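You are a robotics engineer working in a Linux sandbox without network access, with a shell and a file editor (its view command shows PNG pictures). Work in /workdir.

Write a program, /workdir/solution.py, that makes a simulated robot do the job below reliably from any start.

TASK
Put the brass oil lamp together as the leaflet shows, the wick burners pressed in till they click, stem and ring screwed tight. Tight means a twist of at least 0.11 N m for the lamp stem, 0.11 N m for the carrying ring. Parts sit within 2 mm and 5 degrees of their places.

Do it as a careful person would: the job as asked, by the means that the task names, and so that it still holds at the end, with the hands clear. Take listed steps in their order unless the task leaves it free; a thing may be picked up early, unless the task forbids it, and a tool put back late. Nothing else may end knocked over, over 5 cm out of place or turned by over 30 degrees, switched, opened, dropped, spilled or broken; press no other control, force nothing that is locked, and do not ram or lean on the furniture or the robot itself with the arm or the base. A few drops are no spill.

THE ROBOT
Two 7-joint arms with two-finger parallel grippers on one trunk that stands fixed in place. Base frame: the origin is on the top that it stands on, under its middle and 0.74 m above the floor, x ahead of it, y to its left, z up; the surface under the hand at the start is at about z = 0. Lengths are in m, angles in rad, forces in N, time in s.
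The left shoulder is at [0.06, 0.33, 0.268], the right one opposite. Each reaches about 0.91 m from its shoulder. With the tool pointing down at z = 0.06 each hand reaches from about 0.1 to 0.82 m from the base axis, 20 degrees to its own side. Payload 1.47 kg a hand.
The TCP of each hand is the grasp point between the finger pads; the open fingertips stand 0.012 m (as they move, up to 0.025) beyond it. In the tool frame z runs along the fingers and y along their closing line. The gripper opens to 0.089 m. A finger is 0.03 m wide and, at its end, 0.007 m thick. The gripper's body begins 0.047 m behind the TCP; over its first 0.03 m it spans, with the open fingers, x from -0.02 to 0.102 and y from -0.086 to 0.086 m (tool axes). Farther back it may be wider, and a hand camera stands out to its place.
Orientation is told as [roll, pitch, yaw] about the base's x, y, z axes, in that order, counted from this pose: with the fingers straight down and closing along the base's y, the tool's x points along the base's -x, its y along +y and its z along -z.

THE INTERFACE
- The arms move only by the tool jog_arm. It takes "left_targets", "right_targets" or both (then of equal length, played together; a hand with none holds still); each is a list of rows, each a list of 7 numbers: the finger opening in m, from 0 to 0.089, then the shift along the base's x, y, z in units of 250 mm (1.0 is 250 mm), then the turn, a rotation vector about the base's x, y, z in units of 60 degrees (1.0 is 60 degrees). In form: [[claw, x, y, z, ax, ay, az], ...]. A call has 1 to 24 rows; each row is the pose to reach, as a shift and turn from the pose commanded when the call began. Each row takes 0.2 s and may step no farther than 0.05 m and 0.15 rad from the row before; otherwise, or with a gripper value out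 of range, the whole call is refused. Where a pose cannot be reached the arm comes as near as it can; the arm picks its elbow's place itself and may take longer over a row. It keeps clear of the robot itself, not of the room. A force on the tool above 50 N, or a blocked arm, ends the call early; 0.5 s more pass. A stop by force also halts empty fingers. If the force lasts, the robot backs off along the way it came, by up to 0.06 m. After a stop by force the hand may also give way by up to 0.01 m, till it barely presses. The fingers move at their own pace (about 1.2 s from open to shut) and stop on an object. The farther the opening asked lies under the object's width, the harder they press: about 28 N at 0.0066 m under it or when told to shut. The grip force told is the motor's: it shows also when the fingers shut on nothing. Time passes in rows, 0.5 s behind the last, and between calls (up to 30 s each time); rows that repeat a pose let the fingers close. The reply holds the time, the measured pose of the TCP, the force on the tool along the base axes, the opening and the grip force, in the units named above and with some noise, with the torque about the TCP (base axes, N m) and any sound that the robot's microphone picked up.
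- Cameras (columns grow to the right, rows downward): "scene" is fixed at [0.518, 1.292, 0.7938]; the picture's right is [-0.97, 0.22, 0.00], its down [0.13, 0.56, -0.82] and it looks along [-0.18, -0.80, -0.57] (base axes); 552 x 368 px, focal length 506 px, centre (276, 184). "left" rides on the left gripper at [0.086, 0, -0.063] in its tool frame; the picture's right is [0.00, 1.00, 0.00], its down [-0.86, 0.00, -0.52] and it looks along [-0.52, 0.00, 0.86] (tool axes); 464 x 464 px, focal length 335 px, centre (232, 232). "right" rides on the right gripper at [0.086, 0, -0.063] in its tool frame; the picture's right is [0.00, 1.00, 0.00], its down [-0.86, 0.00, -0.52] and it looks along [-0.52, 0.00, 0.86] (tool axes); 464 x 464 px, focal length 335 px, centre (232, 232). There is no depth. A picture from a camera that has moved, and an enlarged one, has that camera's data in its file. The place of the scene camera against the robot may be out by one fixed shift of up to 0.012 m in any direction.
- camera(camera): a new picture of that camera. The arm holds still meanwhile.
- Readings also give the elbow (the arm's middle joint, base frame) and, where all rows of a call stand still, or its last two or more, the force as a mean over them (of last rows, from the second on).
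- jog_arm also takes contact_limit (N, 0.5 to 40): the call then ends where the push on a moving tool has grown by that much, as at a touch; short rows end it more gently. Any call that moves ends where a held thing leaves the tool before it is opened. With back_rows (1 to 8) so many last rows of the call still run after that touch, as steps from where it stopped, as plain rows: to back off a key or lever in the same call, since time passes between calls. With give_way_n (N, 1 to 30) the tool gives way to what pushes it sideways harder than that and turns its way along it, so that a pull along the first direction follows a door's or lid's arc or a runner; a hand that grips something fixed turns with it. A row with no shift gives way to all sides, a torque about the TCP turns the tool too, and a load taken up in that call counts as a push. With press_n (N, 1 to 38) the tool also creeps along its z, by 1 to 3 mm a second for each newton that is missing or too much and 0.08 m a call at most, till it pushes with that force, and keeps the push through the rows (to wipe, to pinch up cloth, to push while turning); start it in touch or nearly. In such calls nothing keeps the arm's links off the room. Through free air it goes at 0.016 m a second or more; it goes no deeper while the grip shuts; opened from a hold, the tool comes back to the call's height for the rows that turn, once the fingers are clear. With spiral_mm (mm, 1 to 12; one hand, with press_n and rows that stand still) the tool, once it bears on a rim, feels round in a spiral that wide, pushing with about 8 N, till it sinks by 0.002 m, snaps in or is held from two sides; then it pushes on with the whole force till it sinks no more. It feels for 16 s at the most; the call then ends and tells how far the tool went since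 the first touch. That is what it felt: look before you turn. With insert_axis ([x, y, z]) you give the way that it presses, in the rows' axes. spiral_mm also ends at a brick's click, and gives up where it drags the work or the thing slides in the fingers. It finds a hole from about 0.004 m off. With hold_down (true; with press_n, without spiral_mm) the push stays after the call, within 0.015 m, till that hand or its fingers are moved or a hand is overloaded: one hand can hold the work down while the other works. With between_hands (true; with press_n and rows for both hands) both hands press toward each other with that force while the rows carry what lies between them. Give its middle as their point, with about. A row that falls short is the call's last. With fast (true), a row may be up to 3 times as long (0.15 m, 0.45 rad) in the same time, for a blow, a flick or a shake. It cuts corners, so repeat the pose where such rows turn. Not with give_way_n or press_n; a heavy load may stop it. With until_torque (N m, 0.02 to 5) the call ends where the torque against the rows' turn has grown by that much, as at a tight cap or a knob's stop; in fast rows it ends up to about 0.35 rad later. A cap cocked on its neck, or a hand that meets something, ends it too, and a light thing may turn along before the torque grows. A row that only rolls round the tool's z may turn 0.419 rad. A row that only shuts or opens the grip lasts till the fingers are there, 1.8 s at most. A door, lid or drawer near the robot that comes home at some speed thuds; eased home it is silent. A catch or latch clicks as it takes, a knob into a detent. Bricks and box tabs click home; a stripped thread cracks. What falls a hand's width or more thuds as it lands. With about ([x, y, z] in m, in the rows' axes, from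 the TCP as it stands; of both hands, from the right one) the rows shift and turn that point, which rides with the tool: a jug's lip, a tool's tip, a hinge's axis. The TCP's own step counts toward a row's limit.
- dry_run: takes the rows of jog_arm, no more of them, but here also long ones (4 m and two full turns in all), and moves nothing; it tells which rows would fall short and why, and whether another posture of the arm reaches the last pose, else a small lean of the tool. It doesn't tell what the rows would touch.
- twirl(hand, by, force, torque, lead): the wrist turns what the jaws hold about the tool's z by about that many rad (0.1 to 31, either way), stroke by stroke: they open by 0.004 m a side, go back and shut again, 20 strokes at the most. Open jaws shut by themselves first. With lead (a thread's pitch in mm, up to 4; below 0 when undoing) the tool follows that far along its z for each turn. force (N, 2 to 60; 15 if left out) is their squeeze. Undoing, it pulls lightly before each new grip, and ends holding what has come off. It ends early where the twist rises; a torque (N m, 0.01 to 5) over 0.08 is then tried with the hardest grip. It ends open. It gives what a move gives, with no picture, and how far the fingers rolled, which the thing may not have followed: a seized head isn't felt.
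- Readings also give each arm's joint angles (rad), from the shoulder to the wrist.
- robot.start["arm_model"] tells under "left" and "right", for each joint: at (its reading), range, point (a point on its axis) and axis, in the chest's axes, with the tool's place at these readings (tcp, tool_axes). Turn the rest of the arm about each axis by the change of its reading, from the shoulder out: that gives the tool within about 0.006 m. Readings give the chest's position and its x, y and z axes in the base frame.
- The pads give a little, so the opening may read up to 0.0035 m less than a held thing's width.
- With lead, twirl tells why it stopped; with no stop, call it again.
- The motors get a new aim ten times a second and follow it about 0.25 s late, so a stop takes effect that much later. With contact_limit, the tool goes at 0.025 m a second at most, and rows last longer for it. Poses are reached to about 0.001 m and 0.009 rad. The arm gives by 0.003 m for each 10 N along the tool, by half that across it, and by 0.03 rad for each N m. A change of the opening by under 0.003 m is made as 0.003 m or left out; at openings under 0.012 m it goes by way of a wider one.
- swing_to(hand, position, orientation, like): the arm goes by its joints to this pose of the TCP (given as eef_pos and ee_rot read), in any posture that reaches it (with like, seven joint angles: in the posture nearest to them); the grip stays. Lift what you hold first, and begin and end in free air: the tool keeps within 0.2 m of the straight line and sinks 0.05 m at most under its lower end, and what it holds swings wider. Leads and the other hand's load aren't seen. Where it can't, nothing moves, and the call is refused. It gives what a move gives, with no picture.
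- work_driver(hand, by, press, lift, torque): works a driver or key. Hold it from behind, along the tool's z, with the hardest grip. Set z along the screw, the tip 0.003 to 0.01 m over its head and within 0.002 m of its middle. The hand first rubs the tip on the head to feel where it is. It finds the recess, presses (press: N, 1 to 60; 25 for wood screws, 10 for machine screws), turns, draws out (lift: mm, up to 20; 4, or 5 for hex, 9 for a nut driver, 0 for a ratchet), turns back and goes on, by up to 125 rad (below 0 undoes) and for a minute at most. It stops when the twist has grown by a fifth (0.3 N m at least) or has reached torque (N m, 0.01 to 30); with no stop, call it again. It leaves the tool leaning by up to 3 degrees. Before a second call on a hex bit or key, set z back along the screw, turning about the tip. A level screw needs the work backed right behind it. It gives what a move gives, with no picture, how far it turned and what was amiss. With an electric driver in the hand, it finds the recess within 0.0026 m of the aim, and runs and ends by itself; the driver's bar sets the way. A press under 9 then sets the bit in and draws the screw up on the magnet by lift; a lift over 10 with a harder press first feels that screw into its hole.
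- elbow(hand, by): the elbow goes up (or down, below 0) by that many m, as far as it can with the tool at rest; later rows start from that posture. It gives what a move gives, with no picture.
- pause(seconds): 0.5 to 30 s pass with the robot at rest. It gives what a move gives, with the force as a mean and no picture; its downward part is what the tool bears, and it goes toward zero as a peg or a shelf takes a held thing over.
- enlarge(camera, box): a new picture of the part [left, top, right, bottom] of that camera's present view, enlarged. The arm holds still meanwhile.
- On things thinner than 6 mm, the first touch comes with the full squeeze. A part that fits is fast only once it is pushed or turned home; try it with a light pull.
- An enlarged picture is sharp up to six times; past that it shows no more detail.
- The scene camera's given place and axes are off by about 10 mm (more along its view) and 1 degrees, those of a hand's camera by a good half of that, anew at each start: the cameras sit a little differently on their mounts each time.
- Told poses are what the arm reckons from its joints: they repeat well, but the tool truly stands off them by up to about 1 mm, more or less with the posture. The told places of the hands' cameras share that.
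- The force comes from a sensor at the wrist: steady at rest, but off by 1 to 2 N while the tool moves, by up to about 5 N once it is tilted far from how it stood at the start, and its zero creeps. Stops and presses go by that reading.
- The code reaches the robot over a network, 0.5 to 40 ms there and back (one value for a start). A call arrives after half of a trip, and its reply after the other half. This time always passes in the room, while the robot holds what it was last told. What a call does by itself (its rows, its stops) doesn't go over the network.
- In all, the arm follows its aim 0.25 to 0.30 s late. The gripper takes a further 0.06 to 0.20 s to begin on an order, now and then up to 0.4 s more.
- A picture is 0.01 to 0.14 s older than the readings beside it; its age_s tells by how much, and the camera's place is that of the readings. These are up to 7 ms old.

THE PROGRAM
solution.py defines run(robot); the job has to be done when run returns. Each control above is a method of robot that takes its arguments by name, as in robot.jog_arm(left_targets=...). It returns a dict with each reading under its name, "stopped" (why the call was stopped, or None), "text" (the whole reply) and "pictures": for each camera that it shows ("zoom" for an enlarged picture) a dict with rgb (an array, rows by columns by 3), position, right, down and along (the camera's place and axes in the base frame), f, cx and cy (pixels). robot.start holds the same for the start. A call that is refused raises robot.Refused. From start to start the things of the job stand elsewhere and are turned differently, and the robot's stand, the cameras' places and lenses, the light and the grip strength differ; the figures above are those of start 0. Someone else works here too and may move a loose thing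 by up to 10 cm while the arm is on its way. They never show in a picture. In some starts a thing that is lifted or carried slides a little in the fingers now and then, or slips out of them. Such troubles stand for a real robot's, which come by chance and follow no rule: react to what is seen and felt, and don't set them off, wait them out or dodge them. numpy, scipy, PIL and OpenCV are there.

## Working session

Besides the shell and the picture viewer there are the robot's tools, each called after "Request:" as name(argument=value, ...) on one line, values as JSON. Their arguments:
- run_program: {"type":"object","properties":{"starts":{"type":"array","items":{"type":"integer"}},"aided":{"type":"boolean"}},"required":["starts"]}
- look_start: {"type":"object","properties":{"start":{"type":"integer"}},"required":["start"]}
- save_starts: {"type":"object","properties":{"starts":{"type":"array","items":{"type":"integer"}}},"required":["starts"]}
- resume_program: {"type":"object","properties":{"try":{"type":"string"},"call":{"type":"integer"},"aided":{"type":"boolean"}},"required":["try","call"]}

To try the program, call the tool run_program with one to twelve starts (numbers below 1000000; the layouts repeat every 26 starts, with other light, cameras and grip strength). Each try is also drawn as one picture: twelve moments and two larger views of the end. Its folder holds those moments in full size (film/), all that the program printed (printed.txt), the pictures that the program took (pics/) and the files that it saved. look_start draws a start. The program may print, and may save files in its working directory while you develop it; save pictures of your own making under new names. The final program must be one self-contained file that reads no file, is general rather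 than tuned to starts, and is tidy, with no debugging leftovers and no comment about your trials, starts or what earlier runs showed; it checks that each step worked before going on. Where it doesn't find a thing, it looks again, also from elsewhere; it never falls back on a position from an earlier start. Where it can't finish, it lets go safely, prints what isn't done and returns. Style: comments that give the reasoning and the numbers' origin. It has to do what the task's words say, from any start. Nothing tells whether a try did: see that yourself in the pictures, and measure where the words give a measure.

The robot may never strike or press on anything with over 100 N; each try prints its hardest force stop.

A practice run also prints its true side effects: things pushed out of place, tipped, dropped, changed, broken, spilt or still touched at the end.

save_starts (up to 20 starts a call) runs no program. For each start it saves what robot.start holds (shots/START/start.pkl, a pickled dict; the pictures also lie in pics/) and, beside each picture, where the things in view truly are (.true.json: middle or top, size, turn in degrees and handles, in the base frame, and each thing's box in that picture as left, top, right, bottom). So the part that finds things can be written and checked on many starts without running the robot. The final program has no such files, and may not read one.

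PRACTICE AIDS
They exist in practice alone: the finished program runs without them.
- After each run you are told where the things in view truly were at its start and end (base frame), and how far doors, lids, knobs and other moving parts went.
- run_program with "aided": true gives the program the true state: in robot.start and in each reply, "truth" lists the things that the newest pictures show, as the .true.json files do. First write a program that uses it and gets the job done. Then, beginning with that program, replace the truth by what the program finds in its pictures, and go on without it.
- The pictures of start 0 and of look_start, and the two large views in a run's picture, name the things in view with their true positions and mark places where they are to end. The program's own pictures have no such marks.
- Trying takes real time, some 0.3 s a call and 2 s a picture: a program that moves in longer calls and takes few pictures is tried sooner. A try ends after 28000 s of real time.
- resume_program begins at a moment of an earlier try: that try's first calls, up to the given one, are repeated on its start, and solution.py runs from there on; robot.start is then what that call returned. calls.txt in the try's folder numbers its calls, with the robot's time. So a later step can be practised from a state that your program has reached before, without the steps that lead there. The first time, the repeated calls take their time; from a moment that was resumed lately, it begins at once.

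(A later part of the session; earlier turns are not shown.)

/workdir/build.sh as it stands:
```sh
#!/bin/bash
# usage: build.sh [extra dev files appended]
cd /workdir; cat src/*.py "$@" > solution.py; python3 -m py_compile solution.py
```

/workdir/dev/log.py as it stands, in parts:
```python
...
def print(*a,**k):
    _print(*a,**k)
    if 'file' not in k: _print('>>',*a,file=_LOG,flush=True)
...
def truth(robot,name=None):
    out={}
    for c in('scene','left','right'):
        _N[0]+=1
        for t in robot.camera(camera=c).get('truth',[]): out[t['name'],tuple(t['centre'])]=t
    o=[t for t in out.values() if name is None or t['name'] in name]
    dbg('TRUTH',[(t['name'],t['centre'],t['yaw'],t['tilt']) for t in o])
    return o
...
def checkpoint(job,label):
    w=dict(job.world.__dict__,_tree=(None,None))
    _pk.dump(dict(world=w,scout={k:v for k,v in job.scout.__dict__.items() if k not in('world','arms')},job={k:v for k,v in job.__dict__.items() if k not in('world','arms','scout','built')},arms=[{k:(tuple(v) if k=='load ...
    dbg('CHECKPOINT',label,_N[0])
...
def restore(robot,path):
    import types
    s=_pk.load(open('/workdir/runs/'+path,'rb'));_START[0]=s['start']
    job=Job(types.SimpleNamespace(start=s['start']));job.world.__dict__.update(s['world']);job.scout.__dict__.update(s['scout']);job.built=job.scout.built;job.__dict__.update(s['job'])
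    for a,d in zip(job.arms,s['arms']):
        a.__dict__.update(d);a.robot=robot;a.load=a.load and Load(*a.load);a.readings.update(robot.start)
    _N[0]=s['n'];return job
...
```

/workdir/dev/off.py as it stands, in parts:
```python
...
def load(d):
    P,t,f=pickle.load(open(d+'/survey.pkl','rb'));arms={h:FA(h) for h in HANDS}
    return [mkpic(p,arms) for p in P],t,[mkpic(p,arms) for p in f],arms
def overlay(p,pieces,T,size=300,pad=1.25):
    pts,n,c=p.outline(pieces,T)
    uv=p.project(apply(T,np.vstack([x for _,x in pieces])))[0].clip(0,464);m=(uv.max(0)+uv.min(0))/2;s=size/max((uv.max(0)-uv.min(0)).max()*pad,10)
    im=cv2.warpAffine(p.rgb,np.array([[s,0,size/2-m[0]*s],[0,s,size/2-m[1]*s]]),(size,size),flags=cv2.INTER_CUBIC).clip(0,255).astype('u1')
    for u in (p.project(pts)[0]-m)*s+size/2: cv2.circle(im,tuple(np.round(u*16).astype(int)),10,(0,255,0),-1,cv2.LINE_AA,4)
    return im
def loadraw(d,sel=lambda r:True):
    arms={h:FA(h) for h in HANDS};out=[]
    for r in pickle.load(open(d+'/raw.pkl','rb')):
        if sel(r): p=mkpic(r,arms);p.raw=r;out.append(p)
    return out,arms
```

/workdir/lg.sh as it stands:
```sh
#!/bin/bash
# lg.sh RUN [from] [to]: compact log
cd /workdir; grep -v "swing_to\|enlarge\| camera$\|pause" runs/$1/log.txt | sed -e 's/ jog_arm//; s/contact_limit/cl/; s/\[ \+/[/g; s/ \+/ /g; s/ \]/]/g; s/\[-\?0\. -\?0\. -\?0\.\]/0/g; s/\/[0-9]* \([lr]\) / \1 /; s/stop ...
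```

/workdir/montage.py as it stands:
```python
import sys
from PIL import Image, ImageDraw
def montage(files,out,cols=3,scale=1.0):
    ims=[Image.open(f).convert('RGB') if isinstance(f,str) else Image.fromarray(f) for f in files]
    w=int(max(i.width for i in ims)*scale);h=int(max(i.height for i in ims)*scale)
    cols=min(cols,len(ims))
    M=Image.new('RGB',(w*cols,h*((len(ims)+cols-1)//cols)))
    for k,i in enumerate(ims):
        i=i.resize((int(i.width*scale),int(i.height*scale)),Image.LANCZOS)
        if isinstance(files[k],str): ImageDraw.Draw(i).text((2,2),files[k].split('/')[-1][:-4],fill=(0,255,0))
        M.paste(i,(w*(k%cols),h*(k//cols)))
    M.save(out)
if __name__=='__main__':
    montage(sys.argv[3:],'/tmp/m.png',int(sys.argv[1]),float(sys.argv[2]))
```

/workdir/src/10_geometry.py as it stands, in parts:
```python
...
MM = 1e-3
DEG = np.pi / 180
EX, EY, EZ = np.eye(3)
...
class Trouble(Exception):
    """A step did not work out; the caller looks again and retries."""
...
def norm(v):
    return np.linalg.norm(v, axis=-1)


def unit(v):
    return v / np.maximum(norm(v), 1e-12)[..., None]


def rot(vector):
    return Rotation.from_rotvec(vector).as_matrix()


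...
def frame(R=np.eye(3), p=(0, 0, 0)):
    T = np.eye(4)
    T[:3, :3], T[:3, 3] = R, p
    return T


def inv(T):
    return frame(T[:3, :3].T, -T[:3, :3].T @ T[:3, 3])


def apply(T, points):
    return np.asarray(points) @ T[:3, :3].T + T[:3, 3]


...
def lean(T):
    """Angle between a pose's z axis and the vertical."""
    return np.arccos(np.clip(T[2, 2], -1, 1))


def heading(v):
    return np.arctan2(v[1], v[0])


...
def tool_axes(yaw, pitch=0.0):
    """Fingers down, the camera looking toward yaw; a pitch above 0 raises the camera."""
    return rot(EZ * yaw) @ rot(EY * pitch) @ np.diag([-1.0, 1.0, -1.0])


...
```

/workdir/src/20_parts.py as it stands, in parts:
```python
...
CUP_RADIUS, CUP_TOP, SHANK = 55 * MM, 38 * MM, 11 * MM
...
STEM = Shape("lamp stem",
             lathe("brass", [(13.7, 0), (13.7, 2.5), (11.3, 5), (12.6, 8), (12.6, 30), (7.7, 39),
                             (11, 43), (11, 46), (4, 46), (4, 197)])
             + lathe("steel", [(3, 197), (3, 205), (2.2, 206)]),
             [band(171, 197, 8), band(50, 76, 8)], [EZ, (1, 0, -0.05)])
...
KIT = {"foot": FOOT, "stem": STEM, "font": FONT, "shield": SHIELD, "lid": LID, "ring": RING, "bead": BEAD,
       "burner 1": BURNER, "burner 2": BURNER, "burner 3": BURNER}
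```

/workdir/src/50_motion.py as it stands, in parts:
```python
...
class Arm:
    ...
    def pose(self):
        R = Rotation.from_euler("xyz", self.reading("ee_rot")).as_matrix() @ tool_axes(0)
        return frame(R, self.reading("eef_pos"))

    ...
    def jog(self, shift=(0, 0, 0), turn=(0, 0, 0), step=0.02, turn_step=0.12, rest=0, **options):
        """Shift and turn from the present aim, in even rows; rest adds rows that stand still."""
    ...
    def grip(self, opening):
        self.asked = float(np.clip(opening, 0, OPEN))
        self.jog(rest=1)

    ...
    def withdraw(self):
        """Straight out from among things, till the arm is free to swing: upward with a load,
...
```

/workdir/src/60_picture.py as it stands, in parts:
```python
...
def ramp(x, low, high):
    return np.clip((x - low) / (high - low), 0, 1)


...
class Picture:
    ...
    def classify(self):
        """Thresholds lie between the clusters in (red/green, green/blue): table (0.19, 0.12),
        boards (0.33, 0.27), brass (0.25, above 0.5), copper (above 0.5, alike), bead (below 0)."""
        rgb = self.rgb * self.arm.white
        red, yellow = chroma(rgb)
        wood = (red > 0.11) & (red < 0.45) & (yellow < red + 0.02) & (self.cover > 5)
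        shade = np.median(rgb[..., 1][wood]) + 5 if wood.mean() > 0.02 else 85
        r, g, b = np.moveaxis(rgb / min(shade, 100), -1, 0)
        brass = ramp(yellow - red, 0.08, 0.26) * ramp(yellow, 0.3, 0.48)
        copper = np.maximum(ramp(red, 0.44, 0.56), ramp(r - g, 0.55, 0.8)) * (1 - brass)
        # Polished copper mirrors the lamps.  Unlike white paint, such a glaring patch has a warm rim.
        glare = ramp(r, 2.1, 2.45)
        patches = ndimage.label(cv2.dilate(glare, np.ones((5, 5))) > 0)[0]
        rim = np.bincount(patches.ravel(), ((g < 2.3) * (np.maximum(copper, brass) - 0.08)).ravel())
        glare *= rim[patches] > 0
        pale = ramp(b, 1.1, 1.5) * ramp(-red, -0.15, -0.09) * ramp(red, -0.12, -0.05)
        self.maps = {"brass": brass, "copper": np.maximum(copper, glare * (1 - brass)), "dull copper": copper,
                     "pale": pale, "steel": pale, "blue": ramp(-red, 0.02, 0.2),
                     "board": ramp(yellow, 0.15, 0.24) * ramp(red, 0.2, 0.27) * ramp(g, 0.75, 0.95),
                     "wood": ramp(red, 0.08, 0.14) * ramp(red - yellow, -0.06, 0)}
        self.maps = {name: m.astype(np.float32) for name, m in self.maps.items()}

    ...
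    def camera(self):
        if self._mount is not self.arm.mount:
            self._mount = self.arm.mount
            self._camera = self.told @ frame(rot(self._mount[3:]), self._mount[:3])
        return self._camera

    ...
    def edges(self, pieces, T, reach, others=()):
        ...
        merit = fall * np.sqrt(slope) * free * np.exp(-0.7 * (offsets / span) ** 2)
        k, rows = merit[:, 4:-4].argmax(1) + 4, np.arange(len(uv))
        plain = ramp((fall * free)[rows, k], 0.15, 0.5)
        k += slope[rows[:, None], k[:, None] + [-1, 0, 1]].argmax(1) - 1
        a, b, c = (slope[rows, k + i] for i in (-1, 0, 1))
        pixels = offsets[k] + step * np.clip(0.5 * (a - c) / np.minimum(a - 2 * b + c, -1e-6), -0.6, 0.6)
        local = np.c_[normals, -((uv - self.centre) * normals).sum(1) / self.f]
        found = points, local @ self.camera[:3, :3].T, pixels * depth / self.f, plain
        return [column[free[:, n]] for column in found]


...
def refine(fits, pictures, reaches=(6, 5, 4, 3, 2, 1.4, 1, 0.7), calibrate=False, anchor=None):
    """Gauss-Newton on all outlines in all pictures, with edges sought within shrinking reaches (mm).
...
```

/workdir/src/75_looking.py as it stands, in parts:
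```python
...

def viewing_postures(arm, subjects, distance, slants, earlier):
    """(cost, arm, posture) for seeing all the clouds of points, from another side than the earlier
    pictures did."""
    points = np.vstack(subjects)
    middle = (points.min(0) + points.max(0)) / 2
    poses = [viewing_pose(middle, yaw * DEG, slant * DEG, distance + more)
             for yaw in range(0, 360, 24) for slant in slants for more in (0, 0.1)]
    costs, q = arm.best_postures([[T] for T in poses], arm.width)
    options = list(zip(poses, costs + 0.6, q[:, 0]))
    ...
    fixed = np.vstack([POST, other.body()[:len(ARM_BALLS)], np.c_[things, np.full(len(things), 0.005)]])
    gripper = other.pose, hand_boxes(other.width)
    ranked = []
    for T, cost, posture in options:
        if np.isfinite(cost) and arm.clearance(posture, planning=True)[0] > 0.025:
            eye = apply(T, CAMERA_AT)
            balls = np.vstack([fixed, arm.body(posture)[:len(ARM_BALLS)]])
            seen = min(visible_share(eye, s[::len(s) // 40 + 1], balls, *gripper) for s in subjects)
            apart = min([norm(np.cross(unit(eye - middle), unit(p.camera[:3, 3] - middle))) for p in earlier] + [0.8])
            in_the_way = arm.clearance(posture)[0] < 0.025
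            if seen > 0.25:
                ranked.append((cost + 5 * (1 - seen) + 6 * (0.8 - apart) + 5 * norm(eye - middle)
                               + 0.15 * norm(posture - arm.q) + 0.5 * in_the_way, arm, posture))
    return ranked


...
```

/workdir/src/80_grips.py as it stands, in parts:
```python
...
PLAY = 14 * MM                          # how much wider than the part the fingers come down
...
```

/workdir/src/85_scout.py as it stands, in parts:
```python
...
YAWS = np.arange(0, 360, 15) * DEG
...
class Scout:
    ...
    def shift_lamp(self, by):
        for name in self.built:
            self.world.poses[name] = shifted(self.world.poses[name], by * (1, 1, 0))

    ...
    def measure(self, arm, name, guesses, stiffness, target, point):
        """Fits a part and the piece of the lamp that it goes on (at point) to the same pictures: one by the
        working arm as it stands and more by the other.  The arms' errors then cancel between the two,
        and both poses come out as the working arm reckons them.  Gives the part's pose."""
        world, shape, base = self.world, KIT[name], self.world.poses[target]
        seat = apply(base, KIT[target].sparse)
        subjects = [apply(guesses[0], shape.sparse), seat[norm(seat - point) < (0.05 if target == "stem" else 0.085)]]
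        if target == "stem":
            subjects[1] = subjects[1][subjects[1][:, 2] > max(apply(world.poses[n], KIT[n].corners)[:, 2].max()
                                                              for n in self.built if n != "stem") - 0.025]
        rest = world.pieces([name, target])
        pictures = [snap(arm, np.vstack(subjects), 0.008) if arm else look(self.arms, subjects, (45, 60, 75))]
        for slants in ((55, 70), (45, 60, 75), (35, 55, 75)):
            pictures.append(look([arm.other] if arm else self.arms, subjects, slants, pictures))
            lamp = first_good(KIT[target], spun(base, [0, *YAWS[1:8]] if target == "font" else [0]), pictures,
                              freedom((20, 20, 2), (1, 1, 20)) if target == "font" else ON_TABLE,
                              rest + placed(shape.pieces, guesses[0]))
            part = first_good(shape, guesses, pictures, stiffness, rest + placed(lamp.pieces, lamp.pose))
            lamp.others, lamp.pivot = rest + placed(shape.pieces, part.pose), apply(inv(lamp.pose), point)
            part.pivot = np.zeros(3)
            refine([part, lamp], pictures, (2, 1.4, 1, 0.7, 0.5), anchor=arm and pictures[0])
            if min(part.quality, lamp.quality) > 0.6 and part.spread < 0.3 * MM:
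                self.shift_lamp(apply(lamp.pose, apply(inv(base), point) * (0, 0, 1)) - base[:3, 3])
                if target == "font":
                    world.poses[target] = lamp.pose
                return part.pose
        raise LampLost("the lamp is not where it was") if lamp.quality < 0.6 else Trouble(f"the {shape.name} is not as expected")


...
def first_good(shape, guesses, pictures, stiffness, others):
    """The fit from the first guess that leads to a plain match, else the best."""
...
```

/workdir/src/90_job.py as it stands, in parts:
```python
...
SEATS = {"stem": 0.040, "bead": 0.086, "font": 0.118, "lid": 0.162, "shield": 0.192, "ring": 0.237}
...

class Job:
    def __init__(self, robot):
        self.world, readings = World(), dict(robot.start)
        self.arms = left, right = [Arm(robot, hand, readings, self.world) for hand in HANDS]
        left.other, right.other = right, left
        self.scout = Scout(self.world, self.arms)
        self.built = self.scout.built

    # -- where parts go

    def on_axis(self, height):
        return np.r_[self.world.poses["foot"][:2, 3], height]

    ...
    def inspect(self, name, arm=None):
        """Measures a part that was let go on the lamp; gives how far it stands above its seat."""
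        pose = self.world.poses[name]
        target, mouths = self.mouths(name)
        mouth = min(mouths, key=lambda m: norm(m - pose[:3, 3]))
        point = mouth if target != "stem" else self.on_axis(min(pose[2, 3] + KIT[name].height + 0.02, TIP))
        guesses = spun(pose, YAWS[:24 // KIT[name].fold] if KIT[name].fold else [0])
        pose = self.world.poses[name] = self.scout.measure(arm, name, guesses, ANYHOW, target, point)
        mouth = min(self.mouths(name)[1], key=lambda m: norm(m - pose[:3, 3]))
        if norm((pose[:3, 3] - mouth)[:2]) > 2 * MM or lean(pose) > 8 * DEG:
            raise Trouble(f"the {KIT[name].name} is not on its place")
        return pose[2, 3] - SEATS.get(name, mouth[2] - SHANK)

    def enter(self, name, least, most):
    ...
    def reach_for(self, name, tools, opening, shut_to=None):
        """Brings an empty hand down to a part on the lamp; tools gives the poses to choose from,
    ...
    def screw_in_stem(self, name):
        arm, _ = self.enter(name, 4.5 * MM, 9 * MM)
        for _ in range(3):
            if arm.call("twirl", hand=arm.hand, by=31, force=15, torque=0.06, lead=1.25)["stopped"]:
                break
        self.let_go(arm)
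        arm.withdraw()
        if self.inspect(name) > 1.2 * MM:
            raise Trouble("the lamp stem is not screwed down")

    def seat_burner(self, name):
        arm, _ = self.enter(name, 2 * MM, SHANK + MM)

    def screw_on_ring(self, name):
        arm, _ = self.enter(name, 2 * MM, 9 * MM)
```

```bash
cd /workdir && ./lg.sh 015_start23 10 45; cat > dev/showfit.py <<'EOF'
# showfit.py RUN F1 F2 ... : overlays of logged fits
exec(open('/workdir/dev/off.py').read())
from PIL import Image
d='/workdir/runs/'+sys.argv[1];F=pickle.load(open(d+'/fits.pkl','rb'));rows=[]
for k in sys.argv[2:]:
    f=F[int(k)];P,_=loadraw(d,lambda r:r['n'] in f['pics']);sh=[s for s in KIT.values() if s.name==f['name']][0]
    rows+=[overlay(p,sh.pieces,f['pose'],300,1.6) for p in P]
n=min(4,len(rows));rows+=[rows[0]*0]*(-len(rows)%n)
Image.fromarray(np.vstack([np.hstack(rows[i:i+n]) for i in range(0,len(rows),n)])).save('/tmp/m.png')
EOF
python3 dev/showfit.py 015_start23 -1
```

```text
#78 t131 l 3x w0.000 [0. 0. 50.] 0 -> [309.3 484.3 272.2] F [0. 0.1 -1.9] M [-0.02 0.01 0.] w7.9/28N
#82 t140 l 1x w0.000 [-0.5 -1.2 -18.1] [-0.1 0.1 0.] cl=6 -> [385.2 147.4 262.7] F [0.1 0.3 -1.8] M [-0.04 0.03 0.01] w7.9/27N
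  F0 lamp foot q0.91 [1. 0.82] [385.9 147.8 0.] lean0.0 yaw0.8 moved [0.3 -0.8 -0.] 0 [0s]
  F1 lamp stem q0.92 [0.8 0.98] [385.4 146.5 70.6] lean0.4 yaw163.3 moved [-0. -0.9 0.7] [-0.4 -0.1 -1.7] [0s]
 :: measure [385.6 146.6 70.] lean0.4 yaw164.5 lamp [386.2 148.4 0.] lean0.0 yaw0.8 [1s]
#87 t146 l 1x w0.000 [1.3 0.6 -9.] [0.3 0.2 0.] cl=4 -> [386.7 148.2 253.5] F [0.3 0. -1.8] M [0. 0.06 0.] w7.9/28N
#88 t147 l 1x w0.000 [-0.2 0. -6.8] [-0.1 -0.1 -0.] cl=4 -> [386.4 148.3 247.4] F [0.2 0.3 -1.4] M [-0.05 0.04 0.01] w7.9/28N
#89 t149 l 10x w0.000 [-0. -0. -11.7] 0 cl=3.5 -> [386.2 148.5 238.3] F [0.1 0.2 -2.1] M [-0.02 0.06 0.01] w7.9/28N stopped in row 9 (left hand): CONTACT; the commanded pose now lies on the row's line, as far a
#90 t213 l twirl by=31 force=15 torque=0.06 lead=1.25 -> [386.2 148.6 233.] F [-0.1 -0.3 0.2] M [0.03 0. 0.] w14.4/0N fingers rolled: 18.326 strokes: 7
#91 t256 l twirl by=31 force=15 torque=0.06 lead=1.25 -> [385.9 148.8 231.1] F [-0.2 -0.1 0.] M [0. -0.02 0.] w14.4/0N fingers rolled: 6.266 strokes: 5 stopped: the twist at the wrist rose to the torque asked f
#92 t257 l 2x w0.015 0 0 -> [385.9 148.8 231.1] F [-0.1 -0.1 0.1] M 0 w14.4/0N
#93 t259 l 6x w0.015 [0.6 -0.6 70.] 0 -> [386.2 148.1 301.7] F [0.1 -0.1 0.2] M [0. 0.02 0.] w14.4/0N
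  F2 lamp foot q0.87 [0.75 0.99] [386. 147.7 0.] lean0.0 yaw0.5 moved [-0.2 -0.8 0.] [0. -0. -0.3] [0s]
  F3 lamp stem q0.94 [0.98 0.9] [386.3 148.3 41.] lean0.8 yaw166.5 moved [1. -1.7 2.6] [0.6 -0.6 -4.7] [0s]
 :: measure [386.5 148.8 40.2] lean0.2 yaw161.6 lamp [386.5 148.8 0.] lean0.0 yaw0.8 [3s]
 :: inspect 0.2 mm high [3s]
CHECKPOINT stem 97
TRUTH [('lamp foot', [0.386, 0.149, 0.026], 76.0, 0), ('lamp stem', [0.386, 0.149, 0.143], -119.0, 0)]
 :: recognise bead q0.99 [0.98 1.] [263.6 271.3 -1.2] lean2.8 yaw179.5 [0s]
 :: plan_transfer bead c1.2 l w26 pitch -35>-38 roll 1 [6. 19.] [2s]
#105 t275 l 2x w0.040 0 0 -> [317.6 282.9 129.6] F [0.2 0.3 0.2] M [-0.04 0.03 0.01] w40.4/0N
#107 t277 l 1x w0.040 [-1.6 -0.8 -14.2] [-0.4 0. -0.1] -> [267.8 274.9 89.4] F [0.3 0.3 0.2] M [-0.04 0.04 0.01] w40.4/0N
#109 t279 l 2x w0.040 [-1.2 -1.2 -20.6] [0.4 0. -0.1] cl=6 -> [266.6 273.4 68.6] F [-0.2 0.5 0.2] M [-0.06 -0.02 0.05] w40.4/0N
#111 t281 l 6x w0.040 [-0. -0. -29.] 0 cl=4 -> [267.3 273.5 39.9] F [0.4 0.3 0.3] M [-0.03 0.04 0.] w40.4/0N
#112 t283 l 5x w0.040 [-0. -0. -6.1] 0 cl=4 -> [267.2 273.9 34.1] F [0.5 0.4 0.5] M [-0.03 0.03 0.01] w40.4/0N
#114 t285 l 2x w0.016 0 0 -> [267.2 273.9 34.1] F [0.5 0.5 0.5] M [-0.03 0.04 0.01] w25.6/23N
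#115 t287 l 1x w0.016 [0. 0. 20.] 0 cl=15 -> [266.7 273.3 54.3] F [0.3 0.3 0.1] M [-0.03 0.03 0.01] w25.6/24N
#116 t288 l 3x w0.016 [0. 0. 50.] 0 -> [266.3 273.5 104.3] F [0.4 0.3 -0.1] M [-0.03 0.05 0.] w25.6/23N
#119 t292 l 1x w0.016 [-0.1 0.2 -17.4] [0.1 0. 0.1] cl=6 -> [389.9 155.2 299.6] F [0.6 0.6 0.5] M [-0.02 0.05 -0.02] w25.6/23N
  F4 lamp stem q0.96 [0.94 0.98] [385.8 147.6 40.2] lean0.2 yaw163.7 moved [-0.7 -1.1 -0.] [-0. 0. 2.1] [0s]
  F5 glazed bead q0.64 [0.52 0.76] [386.8 150. 266.] lean2.3 yaw-151.9 moved [0.6 1. 0.6] [-12.3 7.3 -1.7] [1s]
  F6 lamp stem q0.97 [0.92 0.98 0.98] [385.6 147.4 40.2] lean0.2 yaw157.5 moved [-0.9 -1.4 -0.] [-0. 0. -4.1] [0s]
  F7 glazed bead q0.65 [0.52 0.77 0.67] [387. 150.6 266.] lean2.3 yaw-153.9 moved [0.8 1.5 0.5] [-12.1 7.4 -3.7] [2s]
  F8 lamp stem q0.98 [0.95 0.98 0.97 0.99] [386. 148.1 40.2] lean0.2 yaw157.9 moved [-0.5 -0.7 -0.] [-0. 0. -3.7] [0s]
  F9 glazed bead q0.63 [0.52 0.76 0.65 0.58] [387.1 150.9 266.] lean2.3 yaw-149.4 moved [1.4 2.6 1.3] [-1.5 1.5 0.7] [3s]
Traceback (most recent call last):
```

View /tmp/m.png

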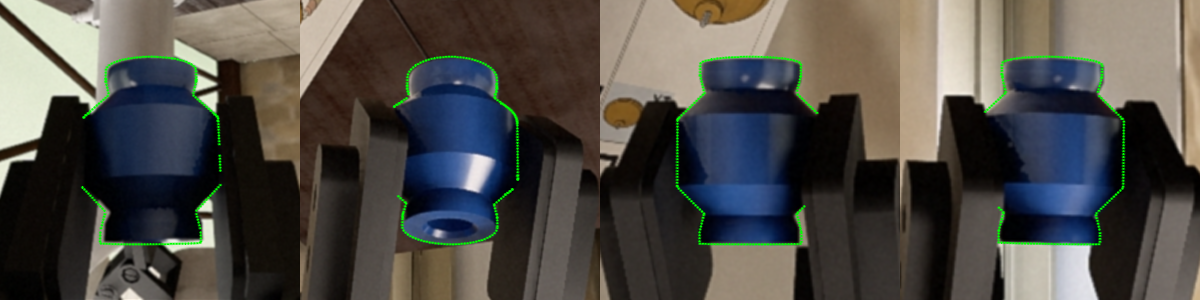

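```bash
cd /workdir && python3 - <<'EOF'
p='src/60_picture.py';s=open(p).read()
s=s.replace('"blue": ramp(-red, 0.02, 0.2),','"blue": ramp(-red - yellow, 0.05, 0.4),')
s=s.replace('''        return [column[free[:, n]] for column in found]''','''        lit = rgb[:, n - 4:n + 5].max((1, 2)) > 30       # a shaded edge before a black finger tells nothing
        return [column[free[:, n] & (lit | (plain > 0.5))] for column in found]''')
open(p,'w').write(s)
EOF
cat > dev/refit.py <<'EOF'
# refit.py RUN Fpart... : replays measure's fits (lamp fit is Fpart-1)
exec(open('/workdir/dev/off.py').read())
d='/workdir/runs/'+sys.argv[1];F=pickle.load(open(d+'/fits.pkl','rb'))
for k in sys.argv[2:] or range(1,len(F),2):
    k=int(k);P,_=loadraw(d,lambda r:r['n'] in F[k]['pics']);fs=[]
    for f in (F[k],F[k-1]):
        sh=[s for s in KIT.values() if s.name==f['name']][0];fs.append(first_good(sh,[f['guess']],P,f['stiffness'],f['others']))
    fs[0].pivot=np.zeros(3)
    if sh is STEM: fs[1].pivot=EZ*min(.206,fs[0].pose[2,3])
    refine(fs,P,(2,1.4,1,.7,.5),anchor=P[0])
    print(k,F[k]['name'],*[f"q{f.quality:.2f} {np.round(list(f.qualities.values()),2)} {f.pose[:3,3]*1e3} {lean(f.pose)/DEG:.1f}" for f in fs],f'spread {fs[0].spread*1e3:.2f}')
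EOF
export OMP_NUM_THREADS=1 OPENBLAS_NUM_THREADS=1; python3 dev/refit.py 015_start23;python3 dev/refit.py 013_start23
```

```text
1 lamp stem q0.94 [0.87 0.97] [385.62 146.56  70.02] 0.4 q1.00 [1. 1.] [386.21 148.39   0.02] 0.0 spread 0.22
3 lamp stem q0.96 [0.99 0.93] [386.44 149.06  40.24] 0.2 q0.99 [0.99 0.99] [386.44 149.09   0.02] 0.0 spread 0.25
5 glazed bead q0.76 [0.68 0.84] [386.91 150.01 265.78] 1.9 q0.50 [0.92 0.24] [386.99 149.74  40.2 ] 0.2 spread 1.10
7 glazed bead q0.79 [0.69 0.83 0.85] [386.86 150.09 265.84] 2.5 q0.92 [0.88 0.94 0.94] [386.46 148.12  40.2 ] 0.2 spread 0.21
9 glazed bead q0.76 [0.68 0.84 0.83 0.66] [387.13 150.48 266.01] 2.9 q0.93 [0.86 0.94 0.94 0.95] [386.4  148.78  40.2 ] 0.2 spread 0.20
1 lamp stem q0.96 [0.98 0.95] [387.76 146.82  69.47] 0.5 q1.00 [1. 1.] [386.43 148.67   0.05] 0.0 spread 0.25
3 lamp stem q0.97 [0.93 0.98] [385.92 148.43  44.94] 0.1 q1.00 [1. 1.] [386.01 148.62   0.01] 0.0 spread 0.36
5 lamp stem q0.94 [0.91 0.97 0.93] [385.83 148.6   44.86] 0.1 q0.99 [1.   0.99 0.99] [386.   148.61   0.01] 0.0 spread 0.12
7 glazed bead q0.75 [0.79 0.68] [385.32 149.94 263.51] 0.1 q0.94 [0.94 0.94] [385.77 149.79  44.85] 0.1 spread 0.13
```

```bash
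cd /workdir && python3 - <<'EOF'
p='src/75_looking.py';s=open(p).read()
s=s.replace('''            apart = min([norm(np.cross(unit(eye - middle), unit(p.camera[:3, 3] - middle))) for p in earlier] + [0.8])
''','''            apart = min([parallax(unit(p.camera[:3, 3] - middle), unit(eye - middle)) for p in earlier] + [0.8])
''')
s=s.replace('''def viewing_postures(''','''def parallax(earlier, ray):
    """What a line of sight adds to an earlier one.  After a side view of upright things, only going
    round them helps."""
    return norm(np.cross(earlier, ray) * (earlier[2] ** 2, earlier[2] ** 2, 1))


def viewing_postures(''')
open(p,'w').write(s)
p='src/85_scout.py';s=open(p).read()
s=s.replace('''                self.shift_lamp(apply(lamp.pose, apply(inv(base), point) * (0, 0, 1)) - base[:3, 3])
''','''                self.shift_lamp(apply(lamp.pose, lamp.pivot * EZ) - apply(base, lamp.pivot * EZ))
''')
open(p,'w').write(s)
p='src/90_job.py';s=open(p).read()
s=s.replace('''        return pose[2, 3] - SEATS.get(name, mouth[2] - SHANK)
''','''        if name != "font":
            self.world.poses[name] = frame(rot(EZ * heading(pose[:3, 0])), np.r_[mouth[:2], pose[2, 3]])
        return pose[2, 3] - SEATS.get(name, mouth[2] - SHANK)
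''')
s=s.replace('''            raise Trouble("the lamp stem is not screwed down")
''','''            raise Trouble("the lamp stem is not screwed down")
        self.tighten(self.reach_for(name, flute_grips, 0.04, 0.025)[0], name)

    def tighten(self, arm, name):
        """Grips and turns in small steps till the twist stands at TIGHT.  The hand presses down meanwhile,
        or the foot would turn on the table first."""
        axis = self.on_axis(0)
        free = arm.twist(axis)
        arm.grip(0)
        arm.jog(-3.5 * MM * EZ)
        for _ in range(16):
            arm.jog(turn=-2 * DEG * EZ, turn_step=DEG, about=((axis - arm.pose[:3, 3]) * (1, 1, 0)).tolist())
            twist = arm.twist(axis) - free
            if twist > TIGHT:
                break
        arm.jog(3.5 * MM * EZ)
        arm.grip(arm.width + PLAY)
        arm.withdraw()
''')
s=s.replace('''

class Job:''','''TIGHT = 0.22            # N m: twice what is asked, as the sensor's zero creeps


def flute_grips(stem):
    """Slanted grips all round the stem's fluted part; the pads' lower corner stays 5 mm above the foot."""
    return [frame(R, stem[:3, 3] + 0.02 * EZ - R @ (0.004, 0, 0.014)) for R in (tool_axes(yaw, -39 * DEG) for yaw in YAWS)]


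class Job:''',1)
open(p,'w').write(s)
EOF
cat > dev/e5.py <<'EOF'
@guarded
def run(robot):
    job=restore(robot,'015_start23/state_97.pkl')
    job.tighten(job.reach_for('stem', flute_grips, 0.04, 0.025)[0], 'stem');truth(robot,['lamp stem','lamp foot'])
    for n,f in (('bead',job.thread_on),('font',job.thread_on),('burner 1',job.seat_burner)):
        f(n)
        if n!='burner 1': job.built.append(n)
        checkpoint(job,n);truth(robot,[KIT[n].name,'lamp foot'])
EOF
./build.sh dev/log.py dev/e5.py
```

```text
(no output)
```

Request:
resume_program(try="015_start23", call=97, aided=true)

```text
start 23: the program ran to its end; ended at 454 s after 130 calls; force stops 0; side effects: lamp font is still touched; picture: runs/016_start23/film.png
truly, at the start (base frame, m): lamp foot middle [0.386, 0.149, 0.026], turned 76.0 degrees; glazed bead middle [0.263, 0.272, 0.016], turned -81.0 degrees; oil font middle [0.316, -0.045, 0.041], turned 91.0 degrees; font lid middle [0.174, 0.182, 0.015], turned -72.0 degrees; light shield middle [0.399, 0.289, 0.02], turned -117.0 degrees; lamp stem middle [0.31, 0.485, 0.113], turned -90.0 degrees; wick burner middle [0.178, 0.078, 0.007], turned 55.0 degrees; wick burner middle [0.444, 0.029, 0.007], turned 58.0 degrees; wick burner middle [0.124, -0.091, 0.007], turned -102.0 degrees; carrying ring middle [0.417, -0.082, 0.006], turned -13.0 degrees; leaflet middle [0.601, 0.223, 0.133], turned -94.0 degrees
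truly, at the end (base frame, m): lamp foot middle [0.386, 0.149, 0.026], turned 76.0 degrees; oil font middle [0.393, 0.16, 0.289], turned 150.0 degrees; font lid middle [0.174, 0.182, 0.015], turned -72.0 degrees; light shield middle [0.399, 0.289, 0.02], turned -117.0 degrees; lamp stem middle [0.386, 0.149, 0.143], turned -137.0 degrees; wick burner middle [0.178, 0.078, 0.007], turned 55.0 degrees; wick burner middle [0.444, 0.029, 0.007], turned 58.0 degrees; carrying ring middle [0.417, -0.082, 0.006], turned -13.0 degrees; leaflet middle [0.601, 0.223, 0.133], turned -94.0 degrees
FAILED line 1752, in measure
    raise LampLost("the lamp is not where it was") if lamp.quality < 0.6 else Trouble(f"the {shape.name} is not as expected")
<run_path>.Trouble: the oil font is not as expected
```

```bash
cd /workdir && ./lg.sh 016_start23 | grep -v "F \[-\?0\.[0-9]\? -\?0\.[0-9]\? -\?0\.[0-9]\?\]" ; python3 dev/showfit.py 016_start23 -1
```

```text
  F0 lamp foot q1.00 [0.99 1.] [386.1 148.4 0.] lean0.0 yaw0.8 moved [-0.4 -0.4 0.] 0 [0s]
  F1 lamp stem q0.95 [0.95 0.94] [386.2 148.3 40.5] lean0.0 yaw-166.3 moved [-0.1 -0.2 0.3] [-0.2 0.2 32.2] [0s]
 :: measure [385.3 147.9 40.1] lean0.1 yaw167.4 lamp [385.6 148.1 0.] lean0.0 yaw0.8 [1s]
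 :: inspect 0.1 mm high [1s]
#107 t276 l 1x w0.000 [-0. -0. -3.5] 0 -> [390.4 150.7 74.3] F [-3.6 2.2 11.9] M [0. 0.11 0.04] w26.8/28N
#108 t277 l 2x w0.000 0 [-0. -0. -2.] about=[-0.005 -0.003 -0.] -> [390.4 150.5 74.3] F [-3.9 2.5 11.2] M [-0.06 0.13 0.11] w26.8/27N
#110 t279 l 2x w0.000 0 [-0. -0. -2.] about=[-0.005 -0.002 -0.] -> [390.5 150.3 74.3] F [-4. 2.1 11.7] M [-0.08 0.14 0.12] w26.8/28N
#112 t281 l 2x w0.000 0 [-0. -0. -2.] about=[-0.005 -0.002 -0.] -> [390.6 150.2 74.2] F [-3.7 2.6 11.6] M [-0.05 0.17 0.13] w26.8/29N
#114 t283 l 2x w0.000 0 [-0. -0. -2.] about=[-0.005 -0.002 -0.] -> [390.6 150.1 74.1] F [-1.9 1.8 8.5] M [-0.03 0.16 0.13] w26.8/28N
#116 t285 l 2x w0.000 0 [-0. -0. -2.] about=[-0.005 -0.002 -0.] -> [390.9 150. 74.1] F [-3.2 2.5 8.7] M [-0.04 0.11 0.17] w26.8/28N
#118 t287 l 2x w0.000 0 [-0. -0. -2.] about=[-0.005 -0.002 -0.] -> [390.9 149.8 74.] F [-2.5 2. 8.6] M [-0.04 0.13 0.15] w26.8/28N
#120 t289 l 2x w0.000 0 [-0. -0. -2.] about=[-0.005 -0.002 -0.] -> [391. 149.8 73.9] F [-2.4 2.1 7.8] M [-0.14 0.16 0.12] w26.8/28N
#122 t291 l 2x w0.000 0 [-0. -0. -2.] about=[-0.005 -0.002 -0.] -> [391.3 149.7 73.8] F [-2.4 2.8 8.1] M [-0.06 0.15 0.13] w26.8/28N
#124 t293 l 2x w0.000 0 [-0. -0. -2.] about=[-0.006 -0.001 -0.] -> [391.4 149.5 73.6] F [-1.3 2.4 8.] M [-0.02 0.11 0.13] w26.8/28N
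#126 t295 l 2x w0.000 0 [-0. -0. -2.] about=[-0.006 -0.001 -0.] -> [391.3 149.6 73.6] F [-1.4 2.7 8.] M [-0.03 0.07 0.04] w26.4/28N
#128 t297 l 2x w0.000 0 [-0. -0. -2.] about=[-0.006 -0.001 -0.] -> [391.5 149.4 73.4] F [-1.3 2.6 8.] M [-0.02 0.09 0.02] w26.4/28N
#130 t299 l 2x w0.000 0 [-0. -0. -2.] about=[-0.006 -0.001 -0.] -> [391.3 149.2 73.3] F [-1. 1.9 5.6] M [-0.03 0.08 0.01] w26.4/28N
#132 t301 l 2x w0.000 0 [-0. -0. -2.] about=[-0.006 -0.001 -0.] -> [391.5 148.7 73.] F [-0.5 2.2 4.7] M [-0.07 0.08 0.17] w26.0/28N
#134 t303 l 2x w0.000 0 [-0. -0. -2.] about=[-0.006 -0.001 -0.] -> [391.5 148.5 73.] F [-0.5 2.2 4.8] M [-0.04 0.09 0.19] w26.0/27N
#136 t305 l 2x w0.000 0 [-0. -0. -2.] about=[-0.006 -0. -0.] -> [391.5 148.3 73.] F [-0.6 2.8 5.6] M [-0.02 0.06 0.18] w26.0/28N
#138 t307 l 2x w0.000 0 [-0. -0. -2.] about=[-0.006 -0. -0.] -> [391.5 148.3 73.] F [-0.9 2.5 5.6] M [-0.01 0.08 0.17] w26.0/28N
#140 t308 l 1x w0.000 [0. 0. 3.5] 0 -> [391.5 148.3 73.] F [2.3 1.2 0.] M [-0.01 0.03 0.13] w26.0/28N
TRUTH [('lamp foot', [0.386, 0.149, 0.026], 76.0, 0), ('lamp stem', [0.386, 0.149, 0.143], -137.0, 0)]
 :: recognise bead q1.00 [1. 1.] [263. 271.7 -0.] lean0.0 yaw88.5 [0s]
 :: plan_transfer bead c1.2 l w26 pitch -38>-38 roll 0 [5. 18.] [3s]
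  F2 lamp stem q0.96 [0.96 0.96] [385.8 148.4 40.1] lean0.0 yaw172.4 moved [0.2 0.3 -0.] [0. -0. 5.] [0s]
  F3 glazed bead q0.79 [0.83 0.71] [385.5 148.7 263.4] lean0.4 yaw-0.0 moved [0.7 -0.4 0.8] [-11. -6.3 -0.1] [1s]
 :: measure [384.9 149.2 263.2] lean0.1 yaw-0.6 lamp [385.7 149.6 40.1] lean0.0 yaw167.4 [2s]
  F4 lamp stem q0.97 [1. 0.94] [386. 148.4 40.1] lean0.0 yaw-150.9 moved [0.4 -1.3 0.] [0. 0. 41.8] [0s]
  F5 glazed bead q0.99 [1. 0.98] [386.1 149.3 86.3] lean0.3 yaw4.0 moved [0.5 -0.9 0.2] [0. 0.4 4.5] [0s]
 :: measure [386.1 149.2 86.3] lean0.0 yaw3.0 lamp [386.2 149. 40.1] lean0.0 yaw167.4 [4s]
 :: inspect 0.3 mm high [4s]
CHECKPOINT bead 197
TRUTH [('lamp foot', [0.386, 0.149, 0.026], 76.0, 0), ('glazed bead', [0.386, 0.149, 0.102], -169.0, 0)]
 :: recognise font q0.93 [0.99 0.86] [302.2 -44.9 16.] lean0.0 yaw91.3 [0s]
 :: plan_transfer font c1.1 r w58 pitch 30>30 roll -0 [9. 14.] [9s]
#212 t434 r 5x w0.072 [-0. -0. -6.6] 0 cl=4 -> [294.3 -32.1 48.9] F [0.5 0.4 -1.] M [-0.13 0.03 -0.04] w72.0/0N
#215 t437 r 1x w0.048 [0. 0. 20.] 0 cl=15 -> [294.3 -31.8 68.3] F [0.7 0.2 -3.2] M [-0.06 0.07 -0.04] w58.0/26N
#216 t439 r 3x w0.048 [0. 0. 50.] 0 -> [294.1 -32. 118.7] F [0.2 0.3 -3.] M [-0.06 0.04 -0.01] w58.0/26N
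#219 t445 r 1x w0.048 [-1.5 1.3 -17.1] [-0.2 -0.1 0.2] cl=6 -> [369.5 151. 297.8] F [0.5 0.5 -3.] M [-0.08 0.06 -0.03] w58.0/26N
#220 t446 r 1x w0.048 [1.5 -2. -0.8] [0.2 0.1 -0.3] cl=6 -> [370.6 149.1 297.1] F [0.2 0.1 -2.9] M [-0.04 0.03 -0.01] w58.0/26N
  F6 lamp stem q1.00 [1.] [390.7 151.8 40.1] lean0.0 yaw174.2 moved [4.5 2.8 -0.] [-0. -0. 6.8] [0s]
  F7 oil font q0.88 [0.85 0.9] [385.8 148.1 264.] lean0.4 yaw149.8 moved [-0.1 -0.7 -0.] [-0.1 -0.1 -0.1] [0s]
  F8 lamp stem q0.99 [0.98 1.] [386.9 149.7 40.1] lean0.0 yaw167.1 moved [0.7 0.8 -0.] [0. -0. -0.2] [0s]
  F9 oil font q0.86 [0.85 0.88 0.86] [385.8 147.9 264.2] lean0.4 yaw149.8 moved [0. -1. 0.1] [-0.2 0.1 -0.1] [0s]
  F10 lamp stem q0.99 [0.98 1. 1.] [386.1 149.1 40.1] lean0.0 yaw153.5 moved [-0. 0.1 -0.] [0. -0. -13.8] [0s]
  F11 oil font q0.89 [0.86 0.88 0.87 0.97] [386.2 147.6 264.4] lean0.4 yaw149.7 moved [0.4 -1.3 0.3] [-0.1 0. -0.1] [0s]
Traceback (most recent call last):
 File "solution.py", line 2109, in run
 try: f(robot)
 ~^^^^^^^
 File "solution.py", line 2118, in run
 f(n)
 ~^^^
 File "solution.py", line 1989, in thread_on
 arm, meeting = self.enter(name, TIP - SHOULDER + 4 * MM, TIP - SHOULDER + 6 * MM)
 ~~~~~~~~~~^^^^^^^^^^^^^^^^^^^^^^^^^^^^^^^^^^^^^^^^^^^^^^^^^^^^^^^^
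 File "solution.py", line 1963, in enter
 arm, meeting = self.line_up(name)
 ~~~~~~~~~~~~^^^^^^
 File "solution.py", line 1918, in line_up
 part = self.measure_load(arm)
 File "solution.py", line 1941, in measure_load
 part = self.scout.measure(arm, name, guesses, stiffness, target, min(mouths, key=lambda m: norm(m - part[:3, 3])))
 File "solution.py", line 2077, in g
 t0=_t.process_time();r=f(*a,**k);dbg(' ::',name,show(r,*a),f'[{_t.process_time()-t0:.0f}s]');return r
 ~^^^^^^^^
 File "solution.py", line 1752, in measure
 raise LampLost("the lamp is not where it was") if lamp.quality < 0.6 else Trouble(f"the {shape.name} is not as expected")
<run_path>.Trouble: the oil font is not as expected
```

View /tmp/m.png

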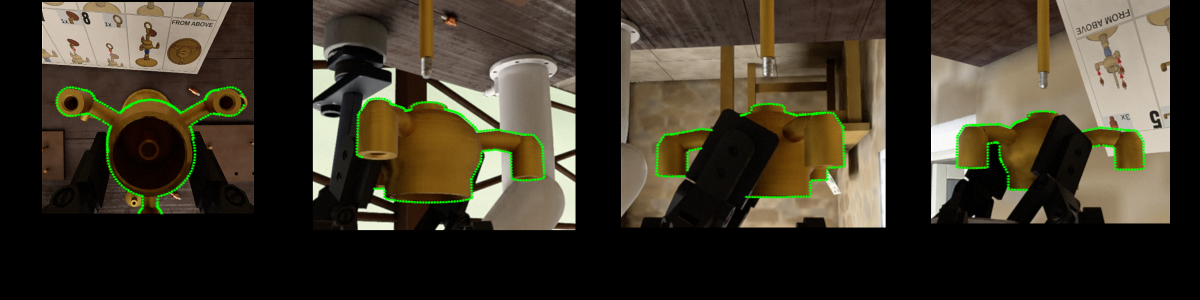

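```bash
cd /workdir && export OMP_NUM_THREADS=1 OPENBLAS_NUM_THREADS=1; python3 dev/refit.py 016_start23 7 9 11; grep -h "about=\|TRUTH\|w0.000 \[0. 0. 0.\] \[0. 0. 0.\]" runs/007*/printed.txt | sed 's/left_mean.*//; s/about=[^]]*\]//' | cut -c1-200 | head -14; grep "^#10[4-9]" runs/016_start23/log.txt | cut -c1-200
```

```text
7 oil font q0.87 [0.85 0.89] [385.63 148.69 263.5 ] 0.5 q1.00 [1.] [391.99 154.17  40.12] 0.0 spread 0.67
9 oil font q0.86 [0.85 0.89 0.83] [385.57 148.7  263.57] 0.4 q0.61 [0.79 0.43] [385.74 149.4   40.13] 0.0 spread 0.34
11 oil font q0.89 [0.85 0.88 0.87 0.96] [385.62 148.69 263.74] 0.4 q0.69 [0.79 0.94 0.36] [385.89 149.31  40.13] 0.0 spread 0.27
#104 t273/113 l jog_arm 9x w0.040 [ -0.   -0.  -24.4] [0. 0. 0.] contact_limit=4 -> [390.3 150.6  74.1] F [0.3 0.3 0.2] M [-0.03  0.02  0.02] w40.4/0N
#105 t274/113 l pause seconds=0.5 -> [390.4 150.6  74.4] F [0.4 0.4 0.2] M [-0.04  0.03  0.02] w40.4/0N
#106 t276/114 l jog_arm 2x w0.000 [0. 0. 0.] [0. 0. 0.] -> [390.3 150.7  74.3] F [0.2 0.9 0.4] M [-0.03  0.04  0.  ] w26.8/28N
#107 t276/115 l jog_arm 1x w0.000 [-0.  -0.  -3.5] [0. 0. 0.] -> [390.4 150.7  74.3] F [-3.6  2.2 11.9] M [0.   0.11 0.04] w26.8/28N
#108 t277/116 l jog_arm 2x w0.000 [0. 0. 0.] [-0. -0. -2.] about=[-0.005 -0.003 -0.   ] -> [390.4 150.5  74.3] F [-3.9  2.5 11.2] M [-0.06  0.13  0.11] w26.8/27N
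#109 t278/117 l pause seconds=0.5 -> [390.4 150.5  74.3] F [-3.7  2.4 11.1] M [-0.05  0.14  0.1 ] w26.8/28N
```

```bash
cd /workdir && ls runs | head -12; grep -l "about=" runs/00*/printed.txt runs/00*/log.txt 2>/dev/null; grep -h -B3 -A1 "about=" runs/00[4-7]*/printed.txt | sed 's/left_mean.*//; s/about=[^]]*\]//' | cut -c1-200 | head -20; cat > /tmp/v.py <<'EOF'
exec(open('/workdir/dev/off.py').read())
from PIL import Image
R=pickle.load(open('/workdir/runs/016_start23/raw.pkl','rb'))
R2=pickle.load(open('/workdir/runs/015_start23/raw.pkl','rb'))
Image.fromarray(np.hstack([r['rgb'] for r in R[:2]]+[r['rgb'] for r in R2 if r['n'] in (86,)])).save('/tmp/m.png')
EOF
python3 /tmp/v.py
```

```text
003_start23
004_start23
005_start23
006_start23
007_start23
008_start0
008_start19
008_start24
008_start3
008_start8
008_start9
009_start0
runs/007_start23/log.txt
```

View /tmp/m.png

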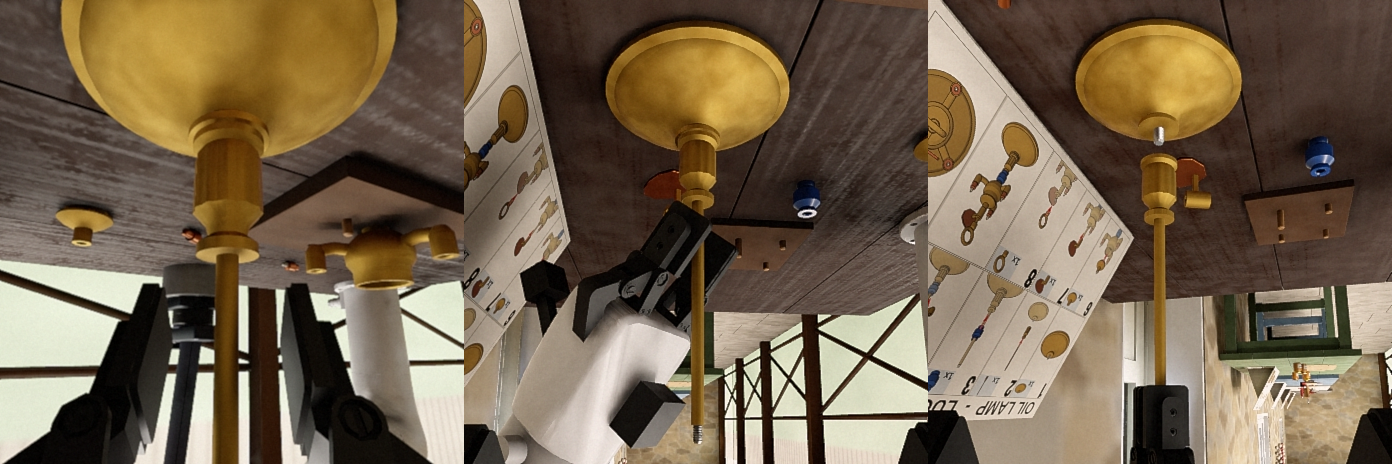

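```bash
cd /workdir && grep -h -B3 -A1 "about=" runs/007*/log.txt | sed 's/left_mean.*//; s/about=[^]]*\]//' | cut -c1-170 | head -22; cat > /tmp/v.py <<'EOF'
import pickle,numpy as np,cv2
from PIL import Image
R=pickle.load(open('/workdir/runs/016_start23/raw.pkl','rb'))
Image.fromarray(cv2.resize(R[0]['rgb'][90:290,150:310],None,fx=3,fy=3,interpolation=cv2.INTER_CUBIC)).save('/tmp/m.png')
EOF
python3 /tmp/v.py
```

```text
#6 t162/142 l jog_arm 1x w0.045 [ 0.1  0.2 -0.8] [0.1 0.  0.2] -> [382.2 145.2  67.4] F [ 0.1  0.  -0.2] M [0.   0.01 0.  ] w45.1/0N
#7 t163/143 l jog_arm 2x w0.000 [0. 0. 0.] [0. 0. 0.] -> [382.1 145.5  67.5] F [-0.8  1.8  0.2] M [-0.02 -0.01 -0.05] w30.7/28N
#8 t164/144 l pause seconds=0.5 -> [382.1 145.5  67.5] F [-0.9  2.   0.1] M [-0.02 -0.01 -0.05] w30.7/28N
#9 t166/146 l jog_arm 5x w0.000 [0. 0. 0.] [-0. -0. -3.]  -> [382.2 145.   67.9] F [-0.9  0.2  0.2] M [-0.12 -0.03  0.18] w30.4/27N
#10 t167/148 l jog_arm 5x w0.000 [0. 0. 0.] [-0. -0. -3.]  -> [381.7 144.5  69.2] F [-2.3 -0.3  3.1] M [-0.04  0.01  0.14] w26.4/28N
#11 t169/150 l jog_arm 5x w0.000 [0. 0. 0.] [-0. -0. -3.]  -> [381.6 144.8  69.2] F [-2.4 -0.5  3. ] M [0.   0.03 0.15] w26.4/28N
#12 t170/152 l jog_arm 5x w0.000 [0. 0. 0.] [-0. -0. -3.]  -> [381.6 145.   69.1] F [-2.7 -1.   3.2] M [0.01 0.02 0.17] w26.4/28N
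TRUTH [('lamp foot', [0.388, 0.147, 0.026], 75.0, 0), ('lamp stem', [0.388, 0.147, 0.143], -81.0, 0)]
#16 t172/154 l jog_arm 3x w0.000 [-0. -0. -3.] [0. 0. 0.] -> [381.6 145.   69.1] F [-5.2  1.9 12.4] M [0.04 0.09 0.12] w26.4/28N
#17 t173/156 l jog_arm 5x w0.000 [0. 0. 0.] [-0. -0. -3.]  -> [381.4 145.3  69. ] F [-5.   1.9 11.7] M [0.07 0.1  0.24] w26.4/28N
#18 t175/158 l jog_arm 5x w0.000 [0. 0. 0.] [-0. -0. -3.]  -> [381.2 145.8  69. ] F [-4.7  1.5 12.3] M [0.05 0.13 0.25] w26.4/28N
#19 t176/160 l jog_arm 5x w0.000 [0. 0. 0.] [-0. -0. -3.]  -> [381.2 146.1  69. ] F [-5.2  1.9 12.4] M [0.04 0.13 0.25] w26.4/28N
#20 t178/163 l jog_arm 5x w0.000 [0. 0. 0.] [-0. -0. -3.]  -> [382.2 146.4  69.2] F [-2.6  0.9  9.8] M [-0.12 -0.05  0.45] w26.8/28N
TRUTH [('lamp foot', [0.389, 0.147, 0.026], 74.0, 0), ('lamp stem', [0.389, 0.147, 0.143], -92.0, 0)]
```

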